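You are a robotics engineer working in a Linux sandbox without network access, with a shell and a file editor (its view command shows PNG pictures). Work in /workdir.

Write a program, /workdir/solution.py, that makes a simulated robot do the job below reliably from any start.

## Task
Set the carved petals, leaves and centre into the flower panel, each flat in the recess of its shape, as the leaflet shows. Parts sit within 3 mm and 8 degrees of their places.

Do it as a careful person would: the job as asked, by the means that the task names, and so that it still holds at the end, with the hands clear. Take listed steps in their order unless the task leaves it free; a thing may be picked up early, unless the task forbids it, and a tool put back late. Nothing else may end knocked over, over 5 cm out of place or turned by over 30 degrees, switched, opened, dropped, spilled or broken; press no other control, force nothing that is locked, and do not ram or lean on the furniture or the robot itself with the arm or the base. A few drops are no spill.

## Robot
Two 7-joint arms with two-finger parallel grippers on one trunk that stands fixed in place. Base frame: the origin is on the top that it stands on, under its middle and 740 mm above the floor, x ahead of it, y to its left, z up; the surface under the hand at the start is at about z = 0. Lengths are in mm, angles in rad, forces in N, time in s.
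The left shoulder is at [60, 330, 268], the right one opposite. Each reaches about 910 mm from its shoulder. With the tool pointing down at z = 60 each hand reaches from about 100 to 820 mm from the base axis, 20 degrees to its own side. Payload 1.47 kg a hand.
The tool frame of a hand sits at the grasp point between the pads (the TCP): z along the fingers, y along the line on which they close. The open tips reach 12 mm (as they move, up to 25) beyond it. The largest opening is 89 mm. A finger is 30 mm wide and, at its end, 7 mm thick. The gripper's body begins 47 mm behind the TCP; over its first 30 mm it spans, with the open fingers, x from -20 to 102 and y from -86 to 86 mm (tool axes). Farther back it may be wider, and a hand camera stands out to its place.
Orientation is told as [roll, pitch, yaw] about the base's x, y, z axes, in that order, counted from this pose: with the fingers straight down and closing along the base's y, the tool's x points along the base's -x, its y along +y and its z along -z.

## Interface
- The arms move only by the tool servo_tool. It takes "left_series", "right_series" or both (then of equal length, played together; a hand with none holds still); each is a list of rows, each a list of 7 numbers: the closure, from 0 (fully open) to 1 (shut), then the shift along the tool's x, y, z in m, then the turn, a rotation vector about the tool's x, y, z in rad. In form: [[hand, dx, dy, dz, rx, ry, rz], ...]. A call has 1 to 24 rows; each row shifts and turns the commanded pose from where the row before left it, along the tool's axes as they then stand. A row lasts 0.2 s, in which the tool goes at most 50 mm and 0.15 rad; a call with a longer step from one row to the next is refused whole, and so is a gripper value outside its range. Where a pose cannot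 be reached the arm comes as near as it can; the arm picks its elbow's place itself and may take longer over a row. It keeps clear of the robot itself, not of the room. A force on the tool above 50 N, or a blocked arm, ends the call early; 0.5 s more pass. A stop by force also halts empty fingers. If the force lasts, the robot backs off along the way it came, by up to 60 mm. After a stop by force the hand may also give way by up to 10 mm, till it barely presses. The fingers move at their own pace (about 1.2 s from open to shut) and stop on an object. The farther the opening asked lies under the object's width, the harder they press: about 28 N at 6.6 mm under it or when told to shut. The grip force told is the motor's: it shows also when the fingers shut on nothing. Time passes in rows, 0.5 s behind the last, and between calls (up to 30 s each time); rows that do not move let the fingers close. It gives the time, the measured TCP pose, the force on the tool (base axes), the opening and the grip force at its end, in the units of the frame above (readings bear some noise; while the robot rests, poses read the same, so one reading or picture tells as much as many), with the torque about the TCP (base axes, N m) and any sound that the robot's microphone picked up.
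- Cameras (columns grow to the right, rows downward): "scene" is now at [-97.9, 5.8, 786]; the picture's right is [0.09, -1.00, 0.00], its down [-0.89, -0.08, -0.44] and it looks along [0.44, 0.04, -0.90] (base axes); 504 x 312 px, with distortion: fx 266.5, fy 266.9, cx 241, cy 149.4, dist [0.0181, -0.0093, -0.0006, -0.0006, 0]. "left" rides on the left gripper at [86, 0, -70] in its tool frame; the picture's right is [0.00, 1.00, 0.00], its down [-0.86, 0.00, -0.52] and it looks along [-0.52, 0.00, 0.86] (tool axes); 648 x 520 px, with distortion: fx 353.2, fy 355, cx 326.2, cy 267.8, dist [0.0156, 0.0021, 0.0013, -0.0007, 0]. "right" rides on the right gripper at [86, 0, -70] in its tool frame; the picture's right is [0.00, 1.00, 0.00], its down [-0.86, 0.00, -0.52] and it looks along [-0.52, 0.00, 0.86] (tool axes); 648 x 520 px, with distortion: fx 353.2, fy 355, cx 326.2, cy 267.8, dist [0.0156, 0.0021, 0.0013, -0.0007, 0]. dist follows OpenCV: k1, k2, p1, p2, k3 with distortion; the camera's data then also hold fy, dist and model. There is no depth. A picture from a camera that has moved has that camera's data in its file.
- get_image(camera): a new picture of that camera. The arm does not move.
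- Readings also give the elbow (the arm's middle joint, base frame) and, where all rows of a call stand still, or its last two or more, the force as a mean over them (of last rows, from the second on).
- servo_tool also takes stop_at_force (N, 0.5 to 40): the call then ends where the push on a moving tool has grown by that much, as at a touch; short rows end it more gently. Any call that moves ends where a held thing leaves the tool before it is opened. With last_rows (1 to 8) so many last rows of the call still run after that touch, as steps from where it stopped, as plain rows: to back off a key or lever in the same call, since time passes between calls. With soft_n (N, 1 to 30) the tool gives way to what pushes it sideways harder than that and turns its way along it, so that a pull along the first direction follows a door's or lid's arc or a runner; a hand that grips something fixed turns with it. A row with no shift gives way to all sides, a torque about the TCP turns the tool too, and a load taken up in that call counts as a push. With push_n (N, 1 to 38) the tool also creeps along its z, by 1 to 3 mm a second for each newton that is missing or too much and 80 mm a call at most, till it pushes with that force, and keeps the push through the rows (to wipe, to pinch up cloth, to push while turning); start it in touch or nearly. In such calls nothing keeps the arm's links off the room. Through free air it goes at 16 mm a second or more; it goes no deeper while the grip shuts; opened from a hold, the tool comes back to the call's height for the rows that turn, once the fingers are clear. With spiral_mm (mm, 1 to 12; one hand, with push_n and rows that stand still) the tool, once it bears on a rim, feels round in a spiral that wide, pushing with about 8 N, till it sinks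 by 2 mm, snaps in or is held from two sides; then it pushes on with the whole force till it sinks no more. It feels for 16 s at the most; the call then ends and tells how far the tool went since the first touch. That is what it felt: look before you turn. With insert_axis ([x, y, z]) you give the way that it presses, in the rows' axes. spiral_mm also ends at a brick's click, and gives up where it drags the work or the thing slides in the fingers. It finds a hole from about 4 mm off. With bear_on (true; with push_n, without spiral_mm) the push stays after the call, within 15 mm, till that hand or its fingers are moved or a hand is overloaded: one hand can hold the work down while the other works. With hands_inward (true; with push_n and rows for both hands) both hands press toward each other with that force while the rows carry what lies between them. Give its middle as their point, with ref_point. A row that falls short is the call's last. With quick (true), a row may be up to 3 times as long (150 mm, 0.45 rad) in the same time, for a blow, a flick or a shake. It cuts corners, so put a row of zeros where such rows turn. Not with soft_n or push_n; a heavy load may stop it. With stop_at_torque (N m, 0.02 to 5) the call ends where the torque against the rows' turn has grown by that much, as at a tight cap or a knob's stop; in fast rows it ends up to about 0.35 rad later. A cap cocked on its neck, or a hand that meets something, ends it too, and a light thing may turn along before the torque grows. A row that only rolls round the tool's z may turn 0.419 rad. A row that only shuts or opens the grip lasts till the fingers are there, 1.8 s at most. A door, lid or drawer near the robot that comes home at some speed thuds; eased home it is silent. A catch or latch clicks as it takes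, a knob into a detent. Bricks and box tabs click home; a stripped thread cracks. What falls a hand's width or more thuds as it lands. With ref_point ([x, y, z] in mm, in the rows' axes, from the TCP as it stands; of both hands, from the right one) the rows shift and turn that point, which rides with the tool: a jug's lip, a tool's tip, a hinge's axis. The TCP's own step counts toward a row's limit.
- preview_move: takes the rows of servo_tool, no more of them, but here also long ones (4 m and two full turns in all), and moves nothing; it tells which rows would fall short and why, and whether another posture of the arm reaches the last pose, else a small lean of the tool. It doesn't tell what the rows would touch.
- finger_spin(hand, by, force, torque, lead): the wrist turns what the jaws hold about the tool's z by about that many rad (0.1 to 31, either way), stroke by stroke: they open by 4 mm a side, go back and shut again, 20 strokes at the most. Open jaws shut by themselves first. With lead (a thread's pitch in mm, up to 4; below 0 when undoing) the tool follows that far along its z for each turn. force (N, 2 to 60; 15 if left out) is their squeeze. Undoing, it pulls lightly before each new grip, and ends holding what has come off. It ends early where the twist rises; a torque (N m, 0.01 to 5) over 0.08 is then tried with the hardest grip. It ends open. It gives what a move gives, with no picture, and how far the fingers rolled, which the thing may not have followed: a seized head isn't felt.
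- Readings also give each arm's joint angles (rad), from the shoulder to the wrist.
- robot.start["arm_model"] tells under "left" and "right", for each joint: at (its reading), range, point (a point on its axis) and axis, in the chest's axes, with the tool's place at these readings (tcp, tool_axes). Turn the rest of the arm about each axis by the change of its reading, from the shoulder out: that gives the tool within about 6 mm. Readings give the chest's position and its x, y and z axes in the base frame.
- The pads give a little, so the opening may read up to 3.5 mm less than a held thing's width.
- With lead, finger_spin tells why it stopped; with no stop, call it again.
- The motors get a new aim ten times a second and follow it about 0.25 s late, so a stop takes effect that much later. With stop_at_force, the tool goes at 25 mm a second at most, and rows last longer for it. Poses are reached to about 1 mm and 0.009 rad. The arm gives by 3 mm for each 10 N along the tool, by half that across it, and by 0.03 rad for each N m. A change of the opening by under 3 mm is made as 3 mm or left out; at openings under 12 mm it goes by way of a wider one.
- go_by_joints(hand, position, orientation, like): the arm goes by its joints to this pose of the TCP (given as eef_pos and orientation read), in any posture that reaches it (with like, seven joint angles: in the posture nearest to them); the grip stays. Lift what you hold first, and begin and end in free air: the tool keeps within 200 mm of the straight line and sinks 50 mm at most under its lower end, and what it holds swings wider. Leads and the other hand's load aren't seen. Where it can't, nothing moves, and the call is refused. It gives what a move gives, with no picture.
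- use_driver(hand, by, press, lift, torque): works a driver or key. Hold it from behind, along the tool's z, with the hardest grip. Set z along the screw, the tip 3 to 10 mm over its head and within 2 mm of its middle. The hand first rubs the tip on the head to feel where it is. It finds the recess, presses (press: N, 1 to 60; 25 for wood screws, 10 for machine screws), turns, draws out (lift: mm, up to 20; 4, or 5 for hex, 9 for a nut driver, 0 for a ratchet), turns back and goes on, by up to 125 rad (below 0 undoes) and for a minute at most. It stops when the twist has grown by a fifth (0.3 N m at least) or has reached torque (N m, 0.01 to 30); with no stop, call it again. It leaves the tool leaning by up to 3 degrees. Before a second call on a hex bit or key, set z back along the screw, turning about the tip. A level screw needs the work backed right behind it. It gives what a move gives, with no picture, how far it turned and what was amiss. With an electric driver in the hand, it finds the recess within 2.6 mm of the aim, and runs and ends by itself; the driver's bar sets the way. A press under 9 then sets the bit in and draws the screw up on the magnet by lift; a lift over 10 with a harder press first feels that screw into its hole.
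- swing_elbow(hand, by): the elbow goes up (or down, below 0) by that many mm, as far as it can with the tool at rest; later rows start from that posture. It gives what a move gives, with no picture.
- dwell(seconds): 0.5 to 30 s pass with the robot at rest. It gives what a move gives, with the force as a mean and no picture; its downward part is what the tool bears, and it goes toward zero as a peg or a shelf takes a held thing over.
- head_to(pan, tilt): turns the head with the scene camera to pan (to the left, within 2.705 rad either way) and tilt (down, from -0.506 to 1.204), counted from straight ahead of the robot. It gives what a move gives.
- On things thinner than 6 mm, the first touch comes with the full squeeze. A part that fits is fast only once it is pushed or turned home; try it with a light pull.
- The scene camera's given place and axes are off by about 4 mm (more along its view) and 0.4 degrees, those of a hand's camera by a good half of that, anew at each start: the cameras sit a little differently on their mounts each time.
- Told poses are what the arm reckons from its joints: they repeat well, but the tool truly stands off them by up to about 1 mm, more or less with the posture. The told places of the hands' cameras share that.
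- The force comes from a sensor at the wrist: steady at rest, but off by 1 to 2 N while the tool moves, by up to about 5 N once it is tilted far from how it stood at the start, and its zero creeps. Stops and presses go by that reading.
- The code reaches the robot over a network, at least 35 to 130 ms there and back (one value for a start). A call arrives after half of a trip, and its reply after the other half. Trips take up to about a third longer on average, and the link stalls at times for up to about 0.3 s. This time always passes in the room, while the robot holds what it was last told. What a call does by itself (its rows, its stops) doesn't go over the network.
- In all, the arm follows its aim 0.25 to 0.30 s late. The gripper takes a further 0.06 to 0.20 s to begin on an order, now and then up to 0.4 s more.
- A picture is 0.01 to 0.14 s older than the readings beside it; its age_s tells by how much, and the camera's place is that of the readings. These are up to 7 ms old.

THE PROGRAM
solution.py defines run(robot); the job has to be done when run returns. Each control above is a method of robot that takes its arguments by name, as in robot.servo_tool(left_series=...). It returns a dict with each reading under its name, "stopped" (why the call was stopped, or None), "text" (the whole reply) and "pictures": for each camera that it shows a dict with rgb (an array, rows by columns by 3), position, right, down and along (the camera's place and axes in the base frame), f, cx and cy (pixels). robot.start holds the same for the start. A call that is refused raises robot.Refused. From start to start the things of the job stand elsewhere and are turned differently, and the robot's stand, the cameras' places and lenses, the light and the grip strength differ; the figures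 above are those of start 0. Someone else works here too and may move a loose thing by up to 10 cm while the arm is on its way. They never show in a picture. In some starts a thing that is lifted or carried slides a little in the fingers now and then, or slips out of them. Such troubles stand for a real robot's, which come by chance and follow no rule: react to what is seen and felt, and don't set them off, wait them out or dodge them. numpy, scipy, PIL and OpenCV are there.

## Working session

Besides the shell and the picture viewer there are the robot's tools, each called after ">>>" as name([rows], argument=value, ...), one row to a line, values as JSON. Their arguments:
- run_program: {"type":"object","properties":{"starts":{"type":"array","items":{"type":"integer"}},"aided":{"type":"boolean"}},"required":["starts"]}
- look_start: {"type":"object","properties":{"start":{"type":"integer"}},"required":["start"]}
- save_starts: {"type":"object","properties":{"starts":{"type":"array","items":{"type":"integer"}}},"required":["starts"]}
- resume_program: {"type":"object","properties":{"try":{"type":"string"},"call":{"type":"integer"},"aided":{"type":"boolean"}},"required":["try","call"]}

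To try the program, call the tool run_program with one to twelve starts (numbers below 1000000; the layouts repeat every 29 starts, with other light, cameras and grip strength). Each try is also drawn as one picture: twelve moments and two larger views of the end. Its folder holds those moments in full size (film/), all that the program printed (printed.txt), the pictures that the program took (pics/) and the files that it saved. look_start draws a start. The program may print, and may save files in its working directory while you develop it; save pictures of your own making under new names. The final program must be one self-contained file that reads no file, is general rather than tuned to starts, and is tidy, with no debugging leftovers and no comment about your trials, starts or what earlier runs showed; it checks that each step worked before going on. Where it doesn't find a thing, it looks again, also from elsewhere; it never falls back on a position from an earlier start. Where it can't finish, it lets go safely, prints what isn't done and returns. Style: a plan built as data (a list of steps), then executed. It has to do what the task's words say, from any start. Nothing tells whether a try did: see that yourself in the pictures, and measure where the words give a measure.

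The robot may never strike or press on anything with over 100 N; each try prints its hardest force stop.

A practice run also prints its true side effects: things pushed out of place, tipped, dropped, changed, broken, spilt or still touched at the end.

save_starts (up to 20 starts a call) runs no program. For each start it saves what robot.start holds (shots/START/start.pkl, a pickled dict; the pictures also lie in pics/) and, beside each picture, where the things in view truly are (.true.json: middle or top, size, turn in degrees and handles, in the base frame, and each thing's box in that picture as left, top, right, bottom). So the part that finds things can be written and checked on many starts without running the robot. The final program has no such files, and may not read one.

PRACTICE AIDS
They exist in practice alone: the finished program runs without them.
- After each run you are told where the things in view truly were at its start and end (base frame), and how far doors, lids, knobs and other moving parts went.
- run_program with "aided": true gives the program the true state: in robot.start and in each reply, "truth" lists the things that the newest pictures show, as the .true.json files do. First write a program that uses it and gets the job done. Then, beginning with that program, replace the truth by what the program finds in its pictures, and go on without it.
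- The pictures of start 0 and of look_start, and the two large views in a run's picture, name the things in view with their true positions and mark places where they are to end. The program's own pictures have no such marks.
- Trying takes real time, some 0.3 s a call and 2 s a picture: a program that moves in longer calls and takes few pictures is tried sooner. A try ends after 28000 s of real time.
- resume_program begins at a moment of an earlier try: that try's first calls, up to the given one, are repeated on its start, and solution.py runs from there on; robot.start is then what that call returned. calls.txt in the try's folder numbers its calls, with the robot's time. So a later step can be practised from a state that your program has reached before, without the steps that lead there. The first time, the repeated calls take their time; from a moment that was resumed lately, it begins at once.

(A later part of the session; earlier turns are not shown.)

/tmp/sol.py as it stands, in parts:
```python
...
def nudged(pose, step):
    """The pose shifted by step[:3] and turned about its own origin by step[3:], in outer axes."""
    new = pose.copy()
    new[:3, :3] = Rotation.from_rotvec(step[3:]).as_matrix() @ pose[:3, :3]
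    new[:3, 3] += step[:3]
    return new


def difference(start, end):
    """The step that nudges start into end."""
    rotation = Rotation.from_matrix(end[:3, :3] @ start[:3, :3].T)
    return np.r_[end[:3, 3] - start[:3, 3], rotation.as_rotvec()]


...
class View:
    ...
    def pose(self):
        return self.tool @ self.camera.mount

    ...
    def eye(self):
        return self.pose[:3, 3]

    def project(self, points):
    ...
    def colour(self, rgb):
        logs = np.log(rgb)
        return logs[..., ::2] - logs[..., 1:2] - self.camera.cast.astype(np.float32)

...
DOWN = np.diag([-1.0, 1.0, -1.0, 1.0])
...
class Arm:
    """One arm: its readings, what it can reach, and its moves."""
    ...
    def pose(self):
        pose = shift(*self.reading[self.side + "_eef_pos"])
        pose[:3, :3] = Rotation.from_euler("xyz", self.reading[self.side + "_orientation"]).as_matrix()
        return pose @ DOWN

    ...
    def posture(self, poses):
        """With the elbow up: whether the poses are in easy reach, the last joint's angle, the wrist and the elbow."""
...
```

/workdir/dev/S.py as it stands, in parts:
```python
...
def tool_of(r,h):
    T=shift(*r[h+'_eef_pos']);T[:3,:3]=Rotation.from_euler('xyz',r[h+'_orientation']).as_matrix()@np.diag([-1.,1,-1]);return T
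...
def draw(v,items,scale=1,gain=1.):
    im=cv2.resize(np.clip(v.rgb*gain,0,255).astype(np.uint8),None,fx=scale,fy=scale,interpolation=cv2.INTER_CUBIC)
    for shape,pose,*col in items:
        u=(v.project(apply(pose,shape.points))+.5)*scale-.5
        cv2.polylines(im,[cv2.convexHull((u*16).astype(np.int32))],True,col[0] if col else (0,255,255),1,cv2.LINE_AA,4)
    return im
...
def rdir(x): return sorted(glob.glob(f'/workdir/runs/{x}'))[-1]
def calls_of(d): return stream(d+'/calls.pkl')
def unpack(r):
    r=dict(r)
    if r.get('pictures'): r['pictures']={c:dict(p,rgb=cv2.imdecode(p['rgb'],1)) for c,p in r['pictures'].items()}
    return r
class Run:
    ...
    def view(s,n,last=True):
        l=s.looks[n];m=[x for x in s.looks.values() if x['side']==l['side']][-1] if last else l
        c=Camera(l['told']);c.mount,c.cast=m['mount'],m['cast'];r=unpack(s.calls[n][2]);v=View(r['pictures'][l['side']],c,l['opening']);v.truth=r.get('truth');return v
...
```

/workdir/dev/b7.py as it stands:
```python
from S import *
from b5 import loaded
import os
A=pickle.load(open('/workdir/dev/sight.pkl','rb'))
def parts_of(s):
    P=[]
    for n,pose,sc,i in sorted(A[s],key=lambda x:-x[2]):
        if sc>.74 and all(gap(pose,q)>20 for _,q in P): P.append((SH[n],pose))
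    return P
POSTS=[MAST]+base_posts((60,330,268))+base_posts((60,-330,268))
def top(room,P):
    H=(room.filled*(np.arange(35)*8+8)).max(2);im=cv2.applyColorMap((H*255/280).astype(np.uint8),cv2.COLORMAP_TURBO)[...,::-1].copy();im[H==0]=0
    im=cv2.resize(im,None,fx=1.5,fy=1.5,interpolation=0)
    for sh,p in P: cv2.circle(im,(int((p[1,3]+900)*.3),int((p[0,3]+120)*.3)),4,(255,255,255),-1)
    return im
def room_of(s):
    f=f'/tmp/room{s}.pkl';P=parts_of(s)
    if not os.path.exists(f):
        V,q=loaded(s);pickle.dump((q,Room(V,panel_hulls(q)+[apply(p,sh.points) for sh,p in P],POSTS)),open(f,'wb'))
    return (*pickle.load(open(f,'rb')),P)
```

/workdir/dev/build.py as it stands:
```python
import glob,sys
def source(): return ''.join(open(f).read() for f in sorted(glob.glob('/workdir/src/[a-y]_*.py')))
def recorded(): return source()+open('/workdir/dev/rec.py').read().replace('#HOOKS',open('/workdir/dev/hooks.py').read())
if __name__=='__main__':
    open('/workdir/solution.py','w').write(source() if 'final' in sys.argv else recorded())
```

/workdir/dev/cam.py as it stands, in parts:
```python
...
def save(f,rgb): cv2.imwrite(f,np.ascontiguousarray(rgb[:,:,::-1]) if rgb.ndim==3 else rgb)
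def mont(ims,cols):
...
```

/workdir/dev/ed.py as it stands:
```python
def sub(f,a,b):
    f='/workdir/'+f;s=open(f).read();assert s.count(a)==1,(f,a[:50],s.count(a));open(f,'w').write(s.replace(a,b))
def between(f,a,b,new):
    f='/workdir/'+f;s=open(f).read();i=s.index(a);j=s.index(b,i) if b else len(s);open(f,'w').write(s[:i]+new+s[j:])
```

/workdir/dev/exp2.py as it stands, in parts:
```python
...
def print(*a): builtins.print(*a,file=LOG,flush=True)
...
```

```bash
cd /workdir/dev; cat > drift.py <<'E'
from S import *
C=calls_of(rdir(sys.argv[1]));lo,hi=map(int,sys.argv[2:4])
cmd={s:tool_of(C[0][2],s) for s in('left','right')};prev=dict(cmd)
for n,(name,k,r) in enumerate(C):
    if name!='servo_tool': continue
    s='left' if 'left_series' in k else 'right';M=np.eye(4)
    for row in k[s+'_series']: M=M@nudged(np.eye(4),np.r_[np.array(row[1:4])*1000,row[4:]])
    cmd[s]=cmd[s]@M;T=tool_of(r,s);d=difference(cmd[s],T);e=difference(prev[s]@M,T)
    if lo<=n<=hi: print(n,s[0],len(k[s+'_series']),[a for a in k if 'series' not in a],'meas-cmd',d[:3].round(1),np.degrees(d[3:]).round(1),'rel',e[:3].round(1),'j3 %.2f'%r[s+'_joint angles'][2],'F',r[s+'_force'],(r['stopped'] or '')[-110:])
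    if r['stopped'] or 'push_n' in k: cmd[s]=T
    prev[s]=T
E
python drift.py '013_start0' 53 90 | cut -c1-260
```

```text
54 l 19 [] meas-cmd [-0.1  0.4 -0.3] [0.2 0.2 0.2] rel [0.4 0.2 0.1] j3 -0.35 F [-0.1, 0.1, 0.3] 
57 l 2 [] meas-cmd [0.5 0.6 0.3] [0.1 0.1 0.1] rel [0.6 0.2 0.6] j3 -0.37 F [-0.2, -0.2, 0.0] 
58 l 3 [] meas-cmd [ 0.1  1.  -0.4] [0.1 0.2 0.1] rel [-0.3  0.3 -0.7] j3 -0.35 F [-0.1, -0.3, 0.3] 
59 l 6 ['stop_at_force'] meas-cmd [ 0.5  0.8 -0.6] [0.1 0.1 0.1] rel [ 0.5 -0.3 -0.2] j3 -0.34 F [0.1, -0.2, 0.3] 
60 l 1 [] meas-cmd [0.2 0.9 0.5] [0.1 0.1 0.1] rel [-0.3  0.1  1.1] j3 -0.34 F [0.1, -0.5, 0.4] 
61 l 3 [] meas-cmd [0.  0.3 0.5] [0.1 0.1 0. ] rel [-0.3 -0.5 -0. ] j3 -0.35 F [0.1, -0.7, 0.4] 
63 l 12 [] meas-cmd [-0.5  0.5  0.2] [0.4 0.  0.1] rel [-0.4  0.2 -1. ] j3 -0.39 F [-0.1, -0.3, 0.3] 
65 l 2 [] meas-cmd [0.  1.1 0. ] [ 0. -0.  0.] rel [ 0.5  0.5 -0.1] j3 -0.39 F [-0.1, -0.4, 0.1] 
66 l 4 ['stop_at_force'] meas-cmd [0.2 0.  7.6] [-0.1 -0.1  0. ] rel [ 0.2 -1.1  7.6] j3 -0.38 F [0.5, -1.2, 0.6] l changed by as much as was asked; the commanded pose now lies on the row's line, as far along as the tool got
67 l 2 ['push_n', 'spiral_mm', 'insert_axis'] meas-cmd [ 0.5 -0.1 -5.6] [ 0.1  0.4 -0.2] rel [ 0.5 -0.1 -5.6] j3 -0.34 F [0.9, -5.5, 1.6] 
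68 l 1 [] meas-cmd [ 0.  -0.1  0.1] [ 0.  0. -0.] rel [ 0.  -0.1  0.1] j3 -0.34 F [-0.1, 0.0, 0.4] 
69 l 3 [] meas-cmd [-0.3  3.3 -2. ] [ 0.4 -0.1 -0.1] rel [-0.3  3.4 -2.1] j3 -0.33 F [0.1, 0.0, -0.1] 
70 l 3 [] meas-cmd [-0.3  3.3 -2.3] [ 0.5 -0.  -0.1] rel [ 0.   0.  -0.3] j3 -0.33 F [0.1, 0.0, -0.4] 
71 l 21 [] meas-cmd [0.2 0.6 3.5] [0.3 0.1 0.2] rel [-0.  -0.3  1. ] j3 -0.70 F [0.2, -0.2, 0.4] 
73 r 22 [] meas-cmd [-1.5 -0.5  0.8] [-0.   0.1  0.4] rel [0.6 0.4 0.3] j3 -1.54 F [0.3, -0.3, 1.0] 
76 r 1 [] meas-cmd [-1.3 -1.4 -0.2] [-0.1  0.2  0.4] rel [ 0.3 -0.9 -0.9] j3 -1.54 F [-0.2, -0.3, 0.4] 
77 r 3 [] meas-cmd [-1.3 -0.4 -0.2] [-0.1  0.2  0.5] rel [ 0.1  1.1 -0. ] j3 -1.64 F [0.4, -0.1, -0.1] 
78 r 6 ['stop_at_force'] meas-cmd [-1.5 -0.7  0. ] [-0.   0.1  0.5] rel [-0.1 -0.2  0.2] j3 -1.70 F [0.4, -0.3, 0.3] 
79 r 1 [] meas-cmd [-1.6 -0.8  0. ] [-0.   0.1  0.4] rel [-0.1 -0.1  0. ] j3 -1.70 F [0.2, -0.3, 0.4] 
80 r 3 [] meas-cmd [-2.  -1.4  0.1] [-0.   0.1  0.4] rel [-0.5 -0.6  0.1] j3 -1.59 F [0.1, -0.4, 0.7] 
82 r 18 [] meas-cmd [-2.2 -1.5  0.2] [-0.2  0.2  0.2] rel [ 2.3  1.5 -0.2] j3 -1.54 F [0.3, -0.2, 0.6] 
84 r 2 [] meas-cmd [-3.1 -2.   0.2] [ 0.2 -0.1  0.4] rel [-0.8 -0.4 -0. ] j3 -1.64 F [-0.1, -0.3, 0.7] 
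85 r 3 [] meas-cmd [-3.  -2.1  0.4] [ 0.2 -0.1  0.4] rel [ 0.1 -0.1  0.2] j3 -1.64 F [0.3, -0.4, 0.4] 
87 r 10 [] meas-cmd [-2.  -2.  -0.4] [ 0.  -0.1  0. ] rel [-0.9 -1.2 -0.3] j3 -1.48 F [0.0, -0.4, 0.2] 
90 r 4 [] meas-cmd [-1.3 -1.   0.5] [ 0.1 -0.1  0.2] rel [0.7 1.  0.9] j3 -1.57 F [-0.4, -0.1, 0.3] 
```

```bash
cd /workdir/dev; cat > drift2.py <<'E'
from S import *
for x in sys.argv[1:]:
  C=calls_of(rdir(x));prev={s:tool_of(C[0][2],s) for s in('left','right')};since=99
  for n,(name,k,r) in enumerate(C):
    if name!='servo_tool': continue
    s='left' if 'left_series' in k else 'right';M=np.eye(4)
    for row in k[s+'_series']: M=M@nudged(np.eye(4),np.r_[np.array(row[1:4])*1000,row[4:]])
    T=tool_of(r,s);e=difference(prev[s]@M,T);since+=1
    if 'push_n' in k:
        since=0;print('\n',x[-2:],n,'went',e[:3].round(1),'F',r[s+'_force'],[l.split(':')[-1] for l in r['text'].split('\n') if 'first touch' in l][0],(r['stopped'] or '')[-60:],'dt %.0f'%(r['clock']-t),end=' | ')
    elif since<3: print(e[:3].round(1),np.degrees(e[5]).round(1),end=' ')
    prev[s]=T;t=r['clock']
E
python drift2.py 012_start0 013_start0 013_start1 013_start3 | cut -c1-260; python - <<'E'
from S import *
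C=calls_of(rdir('013_start0'));print(C[67][2]['text'][-420:]);print(C[212][2]['text'][-420:])
E
```

```text
 t0 71 went [ 1.9  1.8 -5.9] F [0.2, -0.2, 1.3]  [1.9, 1.7, -5.6] d from two sides; the commanded pose is now the measured one dt 6 | [ 0. -0.  0.] -0.0 [ 0.2 -0.6 -0.2] -0.1 
 t0 67 went [ 0.5 -0.1 -5.6] F [0.9, -5.5, 1.6]  [0.4, 0.1, 0.1]  dt 18 | [ 0.  -0.1  0.1] -0.0 [-0.3  3.4 -2.1] -0.1 
 t0 167 went [-0.   0.3 -4.9] F [-0.1, -0.3, 1.0]  [-0.4, 0.6, 0.1] d from two sides; the commanded pose is now the measured one dt 8 | [ 0.  -0.  -0.1] -0.0 [-0.5 -0.1 -0.2] -0.0 
 t0 212 went [ 2.6 -1.7 -5.8] F [0.1, -0.1, 0.5]  [2.2, -1.5, -5.7] d from two sides; the commanded pose is now the measured one dt 10 | [0.  0.1 0. ] -0.0 [-0.6  0.6  0.3] -0.0 
 t0 327 went [ 1.7 -1.5 -6.1] F [0.0, -0.9, 0.8]  [0.4, -2.0, -5.0] d from two sides; the commanded pose is now the measured one dt 4 | [ 1.1 -0.1  0. ] -0.0 [0.3 0.3 0.4] -0.0 
 t0 345 went [-1.2 -1.  -5.2] F [-0.3, -0.2, 0.9]  [-1.3, -1.1, -5.2] d from two sides; the commanded pose is now the measured one dt 3 | [ 0.   0.  -0.1] -0.0 [-0.   0.4  0.2] -0.0 
 t1 79 went [-0.5  0.9 -6. ] F [-0.2, 0.1, 1.6]  [-0.8, 0.5, -6.0] d from two sides; the commanded pose is now the measured one dt 4 | [ 0.  -0.1 -0.1] -0.0 [ 0.2  0.5 -0.2] -0.0 
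 t1 117 went [-0.4 -0.6 -6.3] F [0.1, 1.4, 1.4]  [-0.4, -0.8, -1.0] d from two sides; the commanded pose is now the measured one dt 8 | [ 0.   0.1 -0. ] 0.0 [0.2 0.3 0.4] 0.0 
 t1 135 went [-0.4 -0.1 -6.2] F [0.1, -0.3, 1.3]  [-0.6, -0.2, -5.9] d from two sides; the commanded pose is now the measured one dt 3 | [0. 0. 0.] 0.0 [ 0.6 -0.5  0.6] -0.0 
 t1 171 went [-3.  -2.  -6.6] F [0.6, 0.2, 0.8]  [-3.3, -1.4, -6.5] d from two sides; the commanded pose is now the measured one dt 8 | [-0.1  0.1 -0.2] -0.0 [ 0.6 -0.2  0.2] -0.0 
 t3 143 went [-1.1  0.4 -5.8] F [-0.1, 0.7, 0.8]  [-0.9, 0.3, -5.4] d from two sides; the commanded pose is now the measured one dt 4 | [ 0.  -0.1  0. ] 0.0 [ 0.2  0.5 -0.1] 0.1 
 t3 195 went [ 0.1 -0.2 -5.6] F [-0.8, -0.5, 0.2]  [0.6, 0.6, -4.3] d from two sides; the commanded pose is now the measured one dt 10 | [ 0.1  0.1 -0.1] 0.0 [-0.1 -0.4  0.3] 0.0 
 t3 285 went [ 2.1 -1.  -6. ] F [-0.7, 0.5, 0.7]  [2.2, -0.9, -5.9] d from two sides; the commanded pose is now the measured one dt 6 | [ 0.   0.  -0.1] 0.0 [ 0.6 -0.1  0. ] 0.1 
 t3 306 went [-0.5  0.9 -4.9] F [1.0, -1.2, -0.4]  [-0.4, 0.8, 0.2] d from two sides; the commanded pose is now the measured one dt 7 | [-0.1  0.  -0.1] -0.0 [-0.3  0.5  0.2] -0.0 
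1, 0.03, 0.0]
right_gripper_width: 88.8
right_grasp_force: 0.0
right_joint angles: [0.705, -0.691, -0.96, 1.97, -0.55, 1.607, 1.307]
right_elbow: [-37.0, -469.1, 513.1]
left joints allow a turn about the tool's z of: [2.793, -3.142]
the left tool went since the first touch: [0.4, 0.1, 0.1]
chest position: [-0.1, 0.1, 268.1]
chest axes: [[1.0, 0.0, 0.0], [0.0, 1.0, 0.0], [0.0, 0.0, 1.0]]
head pan, tilt: [0.094, 1.117]
.237]
right_elbow: [-31.0, -444.0, 527.0]
left joints allow a turn about the tool's z of: [3.316, -2.793]
the left tool went since the first touch: [2.2, -1.5, -5.7]
chest position: [-0.1, 0.1, 268.1]
chest axes: [[1.0, 0.0, 0.0], [0.0, 1.0, 0.0], [0.0, 0.0, 1.0]]
head pan, tilt: [0.094, 1.117]
stopped in row 2 (left hand): it sank and bears again, or is held from two sides; the commanded pose is now the measured one
```

```bash
cd /workdir; grep -h "MOVE" runs/013_start[13]/log.txt | sed 's/truth-est.*//' | cut -c1-150; grep -h "PREVIEW\|slipped\|SEARCH\|survey" runs/013_start[013]/log.txt | cut -c1-250 | head -20
```

```text
#57 t120 MOVE left round petal (459.1 -204.2 0.1 y-179.1 t0.0) -> 5 w23.0 o41 lean [-0.  0.] twist 1.67/1.27 j3 1.05 (6s) 
#69 t138 MOVE right round petal (369.0 -425.1 -0.0 y-47.5 t0.0) -> 0 w23.1 o41 lean [-0.  0.] twist 0.53/0.80 j3 -0.75 (5s) 
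#90 t164 MOVE right round petal (564.9 -480.4 1.3 y-22.9 t0.0) -> 1 w26.5 o44 lean [0. 0.] twist 1.69/1.22 j3 -1.08 (5s) 
#107 t184 MOVE right round petal (480.8 -468.6 -0.2 y-41.4 t0.0) -> 2 w26.5 o44 lean [ 0. -0.] twist 1.98/1.49 j3 -1.36 (3s) 
#125 t213 MOVE right round petal (289.3 -395.7 -0.0 y112.2 t0.0) -> 3 w23.0 o41 lean [  0. -10.] twist 0.30/-0.03 j3 -2.46 (3s) 
#143 t235 MOVE right round petal (421.9 -475.2 0.0 y-121.9 t0.0) -> 4 w26.5 o44 lean [-0.  0.] twist 0.17/0.12 j3 -2.23 (3s) 
#161 t260 MOVE left round petal (169.6 -300.0 1.1 y-64.1 t0.0) -> 5 w26.5 o44 lean [ -0. -10.] twist -1.67/-1.48 j3 2.65 (5s) 
#210 t307 MOVE right round petal (89.4 -406.5 -0.1 y-107.3 t0.0) -> (353.4 -419.6 0.0 y-60.0 t0.0) w23.0 o41 lean [  0. -35.] twist 0.03/-0.21 j3 -2.6
#57 t121 MOVE left round petal (137.0 -100.0 0.9 y107.8 t0.0) -> 2 w23.1 o41 lean [-0.  0.] twist -0.13/-0.22 j3 0.72 (5s) 
#81 t147 MOVE right round petal (406.6 -401.6 0.3 y40.8 t0.0) -> 3 w26.5 o44 lean [0. 0.] twist 0.66/1.04 j3 -1.10 (7s) 
#96 t168 MOVE right round petal (533.2 -386.9 0.6 y128.9 t0.0) -> 3 w26.5 o44 lean [-0.  0.] twist -0.81/-0.30 j3 -1.87 (5s) 
#113 t188 MOVE right round petal (567.3 -311.8 0.9 y30.2 t0.0) -> 3 w26.5 o44 lean [0. 0.] twist 1.09/0.67 j3 -1.06 (2s) 
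#133 t212 MOVE right round petal (300.1 -365.8 -0.2 y-35.3 t0.0) -> 1 w23.0 o41 lean [0. 0.] twist 0.96/0.41 j3 -2.27 (5s) 
#153 t245 MOVE left round petal (446.9 -44.3 -0.5 y14.9 t0.0) -> 3 w23.0 o41 lean [ 0. -0.] twist 1.61/1.49 j3 0.37 (8s) 
#165 t261 MOVE left long petal (297.3 261.4 -0.4 y120.0 t0.0) -> 9 w32.2 o50 lean [ 0. -0.] twist 0.75/0.55 j3 -0.33 (3s) 
#185 t282 MOVE left long petal (402.5 322.4 -0.1 y24.9 t0.0) -> 11 w32.2 o50 lean [ 0. -0.] twist -0.46/-0.52 j3 -0.22 (6s) 
#203 t312 MOVE left long petal (485.0 289.5 -0.4 y-153.9 t0.0) -> 9 w32.2 o50 lean [ 0. -0.] twist -0.54/-0.53 j3 -0.18 (4s) 
#220 t331 MOVE left short petal (170.3 88.8 0.5 y44.4 t0.0) -> 14 w32.2 o50 lean [ 0. -0.] twist 1.21/1.29 j3 0.13 (2s) 
#240 t353 MOVE left short petal (430.5 438.6 -0.0 y25.9 t0.0) -> 15 w32.3 o50 lean [-0. -0.] twist -0.43/-0.46 j3 -0.36 (5s) 
#257 t378 MOVE left short petal (290.7 430.4 0.3 y127.6 t0.0) -> 12 w32.3 o50 lean [-0.  0.] twist -1.57/-1.46 j3 0.21 (5s) 
#275 t402 MOVE right leaf (440.8 -316.3 -0.5 y-54.5 t0.0) -> 16 w36.2 o54 lean [-0. -0.] twist 1.00/0.80 j3 -2.02 (3s) 
#296 t439 MOVE left leaf (457.3 113.7 -0.7 y-128.6 t0.0) -> 17 w36.2 o54 lean [  0. -10.] twist 1.50/1.46 j3 0.34 (6s) 
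#314 t466 MOVE left centre (351.5 155.1 0.0 y3.0 t0.0) -> 18 w33.2 o51 lean [0. 0.] twist -0.33/-0.29 j3 0.14 (3s) 
survey 48s panel (273.1 0.1 0.0 y0.0 t0.0) [8, 4, 4, 2, 1] ['[1.6 1.1 2.8 | 0.1 -0.2 0.1]', '[-5.3 -1.1 1.1 | -0.2 0.1 0.2]'] t 104.5
  #122 TROUBLE in deliver a part slipped out of the right hand
   SEARCH [307.72 -67.71   0.  ] missing True [([244.0, 16.0, 26.0], 63), ([311.0, -95.0, 28.0], 180), ([262.0, 31.0, 22.0], 0), ([384.0, -146.0, 10.0], 0), ([261.0, -31.0, 25.0], 147)]
  #272 PREVIEW right hand would fall short: row 11, 12, 13 (row 11: the arm would meet the robot's body; short by 20.0 mm and 0.0 rad; another posture of the arm reaches the last pose)
  #276 PREVIEW right hand would fall short: row 12 (row 12: the arm would meet the robot's body; short by 16.0 mm and 0.0 rad; another posture of the arm reaches the last pose)
  #280 PREVIEW right hand would fall short: row 12 (row 12: the arm would meet the robot's body; short by 16.0 mm and 0.0 rad; another posture of the arm reaches the last pose)
  #292 PREVIEW right hand would fall short: row 9, 10 (row 9: the arm would meet the robot's body; short by 27.0 mm and 0.0 rad; another posture of the arm reaches the last pose)
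survey 52s panel (324.0 -149.6 0.0 y-0.1 t0.0) [8, 4, 3, 2, 1] ['[1.5 0.2 -4.2 | -0.1 0.3 0.1]', '[1.5 -1.8 -4.6 | 0.0 -0.3 0.3]'] t 105.4
  #176 PREVIEW right hand would fall short: row 9, 10, 11, 12 (row 9: the arm would meet the robot's body; short by 15.0 mm and 0.035 rad; another posture of the arm reaches the last pose)
  #177 PREVIEW right hand would fall short: row 9, 10, 11, 12 (row 9: the arm would meet the robot's body; short by 15.0 mm and 0.035 rad; another posture of the arm reaches the last pose)
  #178 PREVIEW right hand would fall short: row 8, 9, 10, 11, 12, 13, 14, 15, 16, 17, 18, 19, 20, 21 (row 8: the arm would meet the robot's body; short by 14.0 mm and 0.035 rad; another posture of the arm reaches the last pose)
  #179 PREVIEW right hand would fall short: row 8, 9, 10, 11, 12, 13, 14, 15, 16 (row 8: the arm would meet the robot's body; short by 14.0 mm and 0.035 rad; another posture of the arm reaches the last pose)
  #180 PREVIEW right hand would fall short: row 6, 7, 8, 10, 11, 12, 13, 14, 15, 16, 17, 18, 19, 20 (row 6: the arm would meet the robot's body; short by 13.0 mm and 0.035 rad; another posture of the arm reaches the last pose)
  #181 PREVIEW right hand would fall short: row 8, 9, 10, 11, 12, 13, 14, 15, 16, 17, 18 (row 8: the arm would meet the robot's body; short by 29.0 mm and 0.14 rad; another posture of the arm reaches the last pose)
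  #182 PREVIEW right hand would fall short: row 8, 9, 10, 11, 12, 13, 14, 15, 16, 17 (row 8: the arm would meet the robot's body; short by 29.0 mm and 0.14 rad; another posture of the arm reaches the last pose)
  #183 PREVIEW right hand would fall short: row 7, 8, 9, 10, 11, 12 (row 7: the arm would meet the robot's body; short by 27.0 mm and 0.122 rad; another posture of the arm reaches the last pose)
  #184 PREVIEW right hand would fall short: row 8, 9, 10, 11, 12, 13, 14, 15, 16, 17 (row 8: the arm would meet the robot's body; short by 29.0 mm and 0.14 rad; another posture of the arm reaches the last pose)
  #185 PREVIEW right hand would fall short: row 8, 9, 10, 11, 12, 13, 14, 15, 16, 17, 18, 19, 20, 21 (row 8: the arm would meet the robot's body; short by 29.0 mm and 0.14 rad; another posture of the arm reaches the last pose)
  #186 PREVIEW right hand would fall short: row 9, 10, 11, 12 (row 9: the arm would meet the robot's body; short by 7.0 mm and 0.035 rad; another posture of the arm reaches the last pose)
  #187 PREVIEW right hand would fall short: row 9, 10, 11, 12 (row 9: the arm would meet the robot's body; short by 7.0 mm and 0.035 rad; another posture of the arm reaches the last pose)
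```

```bash
cd /workdir/dev; cat > elb.py <<'E'
from S import *
C=calls_of(rdir(sys.argv[1]));R=type('R',(),dict(start=unpack(C[0][2])))();A={s:Arm(R,s) for s in('left','right')};last=None
for n,(name,k,r) in enumerate(C):
    if name not in('servo_tool','swing_elbow','go_by_joints'): continue
    s=k.get('hand') or ('left' if 'left_series' in k else 'right');a=A[s];a.reading=r
    if len(k.get(s+'_series',[0]*9))<8 or s!=sys.argv[2]: continue
    e,tw,wr,el=a.posture(a.pose[None])
    print(n,a.pose[:3,3].round(),'J',np.round(r[s+'_joint angles'],2),'elb',np.round(r[s+'_elbow']),'nat',el[0].round(),'tw %.1f'%tw[0])
E
python elb.py 013_start1 right | cut -c1-170 | head -42
```

```text
3 [ 405. -224.  330.] J [ 1.14 -0.52 -0.64  2.13 -0.31  1.46 -1.62] elb [  42. -444.  543.] nat [  -2. -349.  558.] tw -1.9
5 [ 376. -515.  342.] J [ 0.18 -0.46 -0.55  2.08 -0.23  1.47  0.57] elb [ -24. -373.  550.] nat [   9. -300.  560.] tw 0.3
22 [ 277. -235.  334.] J [ 1.08 -1.21 -0.58  2.5  -0.22  1.5  -0.9 ] elb [ -36. -572.  413.] nat [-134. -326.  494.] tw -1.7
23 [ 248. -128.  330.] J [ 1.76 -0.97 -0.87  2.26 -0.14  1.6  -1.5 ] elb [ 141. -541.  461.] nat [ -21. -367.  552.] tw -2.2
25 [ 535. -143.  331.] J [ 0.94 -0.31 -0.52  2.23 -0.28  0.65  0.2 ] elb [  53. -383.  561.] nat [  34. -340.  564.] tw 0.0
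27 [ 534. -450.  331.] J [ 0.56 -0.46 -0.71  2.28 -0.52  0.72  0.37] elb [  -3. -409.  548.] nat [  11. -317.  561.] tw -0.0
29 [ 262. -510.  331.] J [-0.16 -0.51 -0.13  2.24 -0.47  1.77  2.3 ] elb [ -37. -322.  549.] nat [ -30. -299.  550.] tw 2.2
32 [ 370. -570.  345.] J [ 0.16 -0.39 -0.66  2.   -0.24  1.46  1.02] elb [  -6. -373.  555.] nat [  33. -309.  564.] tw 0.8
34 [ 327. -222.  158.] J [ 1.12 -0.75 -0.74  2.74 -0.52  1.04 -0.87] elb [  17. -501.  508.] nat [ -47. -370.  543.] tw -1.3
38 [ 288. -145.  128.] J [ 0.73 -0.64  0.24  3.   -0.64  0.62  1.64] elb [ -48. -410.  534.] nat [ -14. -432.  537.] tw 1.8
41 [ 326. -162.  115.] J [ 0.59 -0.34  0.    2.73 -0.08  0.76  1.84] elb [  21. -356.  562.] nat [  21. -356.  562.] tw 1.8
43 [ 370. -570.  345.] J [ 0.27 -0.43 -0.74  2.   -0.29  1.47  1.06] elb [ -15. -388.  550.] nat [  32. -308.  564.] tw 0.8
66 [ 372. -426.   98.] J [ 0.42 -0.34 -0.75  2.71 -0.36  0.71  0.82] elb [  19. -387.  557.] nat [  38. -323.  565.] tw 0.6
75 [ 358. -136.   78.] J [ 1.09 -0.12 -0.52  2.65 -0.12  0.6   0.26] elb [  88. -333.  564.] nat [  78. -318.  565.] tw 0.2
84 [ 494. -472.   99.] J [ 0.58  0.24 -0.91  2.26  0.28  0.76 -0.35] elb [ 168. -309.  545.] nat [ 151. -360.  550.] tw -0.1
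87 [ 568. -476.  101.] J [ 0.66  0.65 -1.08  1.93  0.7   0.99  1.22] elb [ 244. -245.  486.] nat [ 204. -371.  525.] tw 1.7
96 [ 332. -117.   79.] J [ 2.52  0.48 -1.8   2.63  0.72  0.77  0.56] elb [ -13. -215.  533.] nat [  70. -323.  565.] tw 1.1
104 [ 484. -465.   99.] J [ 1.    0.51 -1.36  2.27  0.67  0.88  1.47] elb [ 186. -229.  518.] nat [ 142. -356.  553.] tw 2.0
113 [ 307. -120.   80.] J [ 2.78  0.43 -2.01  2.72  0.61  0.72 -0.12] elb [ -19. -250.  544.] nat [  53. -336.  565.] tw 0.3
122 [ 285. -390.  100.] J [ 2.2   0.61 -2.46  2.86  0.49  1.03 -0.03] elb [   7. -202.  532.] nat [ -29. -301.  550.] tw 0.3
131 [ 287. -136.   82.] J [ 2.65  0.46 -1.96  2.66  0.63  0.95  0.02] elb [ -16. -234.  539.] nat [  56. -333.  566.] tw 0.4
140 [ 425. -477.   98.] J [ 1.84  0.05 -2.23  2.49  0.07  0.69  0.12] elb [ 105. -335.  562.] nat [ 100. -346.  563.] tw 0.2
149 [ 294. -167.   79.] J [ 2.68  0.77 -1.95  2.81  0.94  0.93  1.11] elb [ -88. -202.  492.] nat [  17. -360.  561.] tw 1.8
156 [ 368. -572.  344.] J [ 1.88  0.34 -2.65  2.    0.16  1.44  0.64] elb [  68. -272.  560.] nat [  34. -309.  564.] tw 0.8
192 [  91. -422.   97.] J [ 1.35  0.63 -2.61  2.95  0.27  1.39 -0.21] elb [ 116. -204.  532.] nat [  33. -224.  545.] tw 0.0
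216 [  91. -421.   41.] J [ 1.3   0.38 -2.51  3.01  0.28  1.09 -0.16] elb [ 108. -272.  556.] nat [  49. -289.  563.] tw 0.0
218 [  91. -421.   41.] J [ 1.3   0.38 -2.51  3.01  0.28  1.09 -0.16] elb [ 108. -272.  556.] nat [  49. -289.  563.] tw 0.0
220 [  91. -421.   41.] J [ 1.3   0.38 -2.51  3.01  0.28  1.09 -0.16] elb [ 108. -272.  556.] nat [  49. -289.  563.] tw 0.0
222 [  91. -421.   41.] J [ 1.3   0.38 -2.51  3.01  0.28  1.09 -0.16] elb [ 108. -272.  556.] nat [  49. -289.  563.] tw 0.0
224 [  91. -421.   41.] J [ 1.3   0.38 -2.51  3.01  0.28  1.09 -0.16] elb [ 108. -272.  556.] nat [  49. -289.  563.] tw 0.0
226 [  91. -421.   41.] J [ 1.3   0.38 -2.51  3.01  0.28  1.09 -0.16] elb [ 108. -272.  556.] nat [  49. -289.  563.] tw 0.0
228 [  91. -421.   41.] J [ 1.3   0.38 -2.51  3.01  0.28  1.09 -0.16] elb [ 108. -272.  556.] nat [  49. -289.  563.] tw 0.0
230 [  91. -421.   41.] J [ 1.3   0.38 -2.51  3.01  0.28  1.09 -0.16] elb [ 108. -272.  556.] nat [  49. -289.  563.] tw 0.0
232 [  91. -421.   41.] J [ 1.3   0.38 -2.51  3.01  0.28  1.09 -0.16] elb [ 108. -272.  556.] nat [  49. -289.  563.] tw 0.0
234 [  91. -421.   41.] J [ 1.3   0.38 -2.51  3.01  0.28  1.09 -0.16] elb [ 108. -272.  556.] nat [  49. -289.  563.] tw 0.0
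236 [  91. -421.   41.] J [ 1.3   0.38 -2.51  3.01  0.28  1.09 -0.16] elb [ 108. -272.  556.] nat [  49. -289.  563.] tw 0.0
238 [  91. -421.   41.] J [ 1.3   0.38 -2.51  3.01  0.28  1.09 -0.16] elb [ 108. -272.  556.] nat [  49. -289.  563.] tw 0.0
```

```bash
cd /workdir/dev; grep -n "^#210" -A6 ../runs/013_start1/log.txt | cut -c1-200; python drift.py 013_start1 190 217 | cut -c1-200; grep -c PREVIEW ../runs/013_start1/log.txt; python - <<'E'
from S import *
C=calls_of(rdir('013_start1'))
for n in (211,212,213,214,215): r=C[n][2];print(n,r['right_eef_pos'],r['right_joint angles'],[l for l in r['text'].split('\n') if ':' not in l[:28] and 'allow' not in l])
E
```

```text
69:#210 t307 MOVE right round petal (89.4 -406.5 -0.1 y-107.3 t0.0) -> (353.4 -419.6 0.0 y-60.0 t0.0) w23.0 o41 lean [  0. -35.] twist 0.03/-0.21 j3 -2.60 (47s) truth-est [ 0.6  1.5 -0.2] yaw 0.3 tilt
70-  #214 t313  ["right hand out of reach, approached as far as the arm can: row 2 (row 2: the arm would meet the robot's body; short by 23.0 mm and 0.0 rad)"]
71-  #215 TROUBLE in deliver the right hand did not arrive
72-  #215 TROUBLE in carry_out the right hand did not arrive
73-  #215 TROUBLE in set_part the right hand did not arrive
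74-  #215 TROUBLE in next_move no round petal can be reached
75-  #215 TROUBLE in set_part no round petal can be reached
192 r 12 [] meas-cmd [-1.  -0.9  0.3] [ 0.1 -0.1 -0.2] rel [-0.5 -0.7  0.5] j3 -2.61 F [0.3, 0.6, 1.9] 
210 r 1 [] meas-cmd [-0.5 -2.6 -0.9] [-0.1  0.1 -0.5] rel [ 0.5 -1.7 -1.3] j3 -2.60 F [0.0, -0.1, 1.0] 
211 r 3 [] meas-cmd [-0.8 -1.9 -0.8] [ 0.1  0.1 -0.5] rel [-0.2  0.7  0.1] j3 -2.52 F [-0.1, -0.3, 1.3] 
212 r 6 ['stop_at_force'] meas-cmd [-0.5 -2.7 -1.4] [-0.1  0.1 -0.6] rel [ 0.4 -0.8 -0.6] j3 -2.50 F [-0.1, 0.0, 1.1] 
213 r 1 [] meas-cmd [-0.5 -2.6 -1.4] [-0.1  0.1 -0.5] rel [-0.   0.1 -0. ] j3 -2.50 F [-0.2, -0.2, 1.0] 
214 r 3 [] meas-cmd [  0.   -2.3 -39. ] [-0.1  0.1 -0.5] rel [  0.4   0.1 -37.5] j3 -2.51 F [0.0, 0.0, 0.8] 
215 r 3 [] meas-cmd [  0.   -2.3 -39.1] [-0.1  0.1 -0.5] rel [-0.  -0.  -0.1] j3 -2.51 F [-0.2, -0.1, 0.8] 
216 r 14 [] meas-cmd [-279.4  145.2 -342.9] [34.4  6.   5.1] rel [-278.6  149.3 -303.7] j3 -2.51 F [0.0, -0.3, 1.1] 
217 r 3 [] meas-cmd [-279.4  145.2 -342.9] [34.4  6.   5.1] rel [0. 0. 0.] j3 -2.51 F [-0.2, -0.2, 0.9] 
30
211 [90.6, -420.2, 55.4] [1.304, 0.457, -2.517, 3.0, 0.29, 1.175, -0.19] []
212 [90.9, -420.9, 32.8] [1.286, 0.323, -2.503, 3.011, 0.258, 1.035, -0.15] []
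213 [90.9, -420.8, 32.8] [1.286, 0.323, -2.503, 3.011, 0.258, 1.035, -0.15] []
214 [91.4, -420.7, 41.4] [1.3, 0.377, -2.51, 3.007, 0.276, 1.089, -0.164] ["right hand out of reach, approached as far as the arm can: row 2 (row 2: the arm would meet the robot's body; short by 23.0 mm and 0.0 rad)"]
215 [91.4, -420.7, 41.3] [1.3, 0.377, -2.51, 3.007, 0.276, 1.089, -0.164] []
```

```bash
cd /workdir/dev
cat > t3.py <<'E'
from S import *
R=Run('013_start0');ns=[n for n in R.looks if 122<n<134];print(ns)
ims=[]
for n in ns[:3]:
    v=R.view(n);m=np.array([290,-30,20.]);u=v.project(m);r=int(120*353/np.linalg.norm(v.eye-m))
    c=v.colour(v.rgb);f=np.clip(128+500*(c[...,0]+c[...,1]-0.08),0,255);g=np.clip(128+400*(c[...,0]-.55),0,255)
    for im in (draw(v,[],1,1.2),np.dstack([f]*3).astype(np.uint8),np.dstack([g]*3).astype(np.uint8)):
        ims.append(cv2.resize(cv2.getRectSubPix(im,(2*r,2*r),tuple(u)),(400,400)))
save('o.png',mont(ims,3))
E
python t3.py
```

```text
[125, 128, 132]
```

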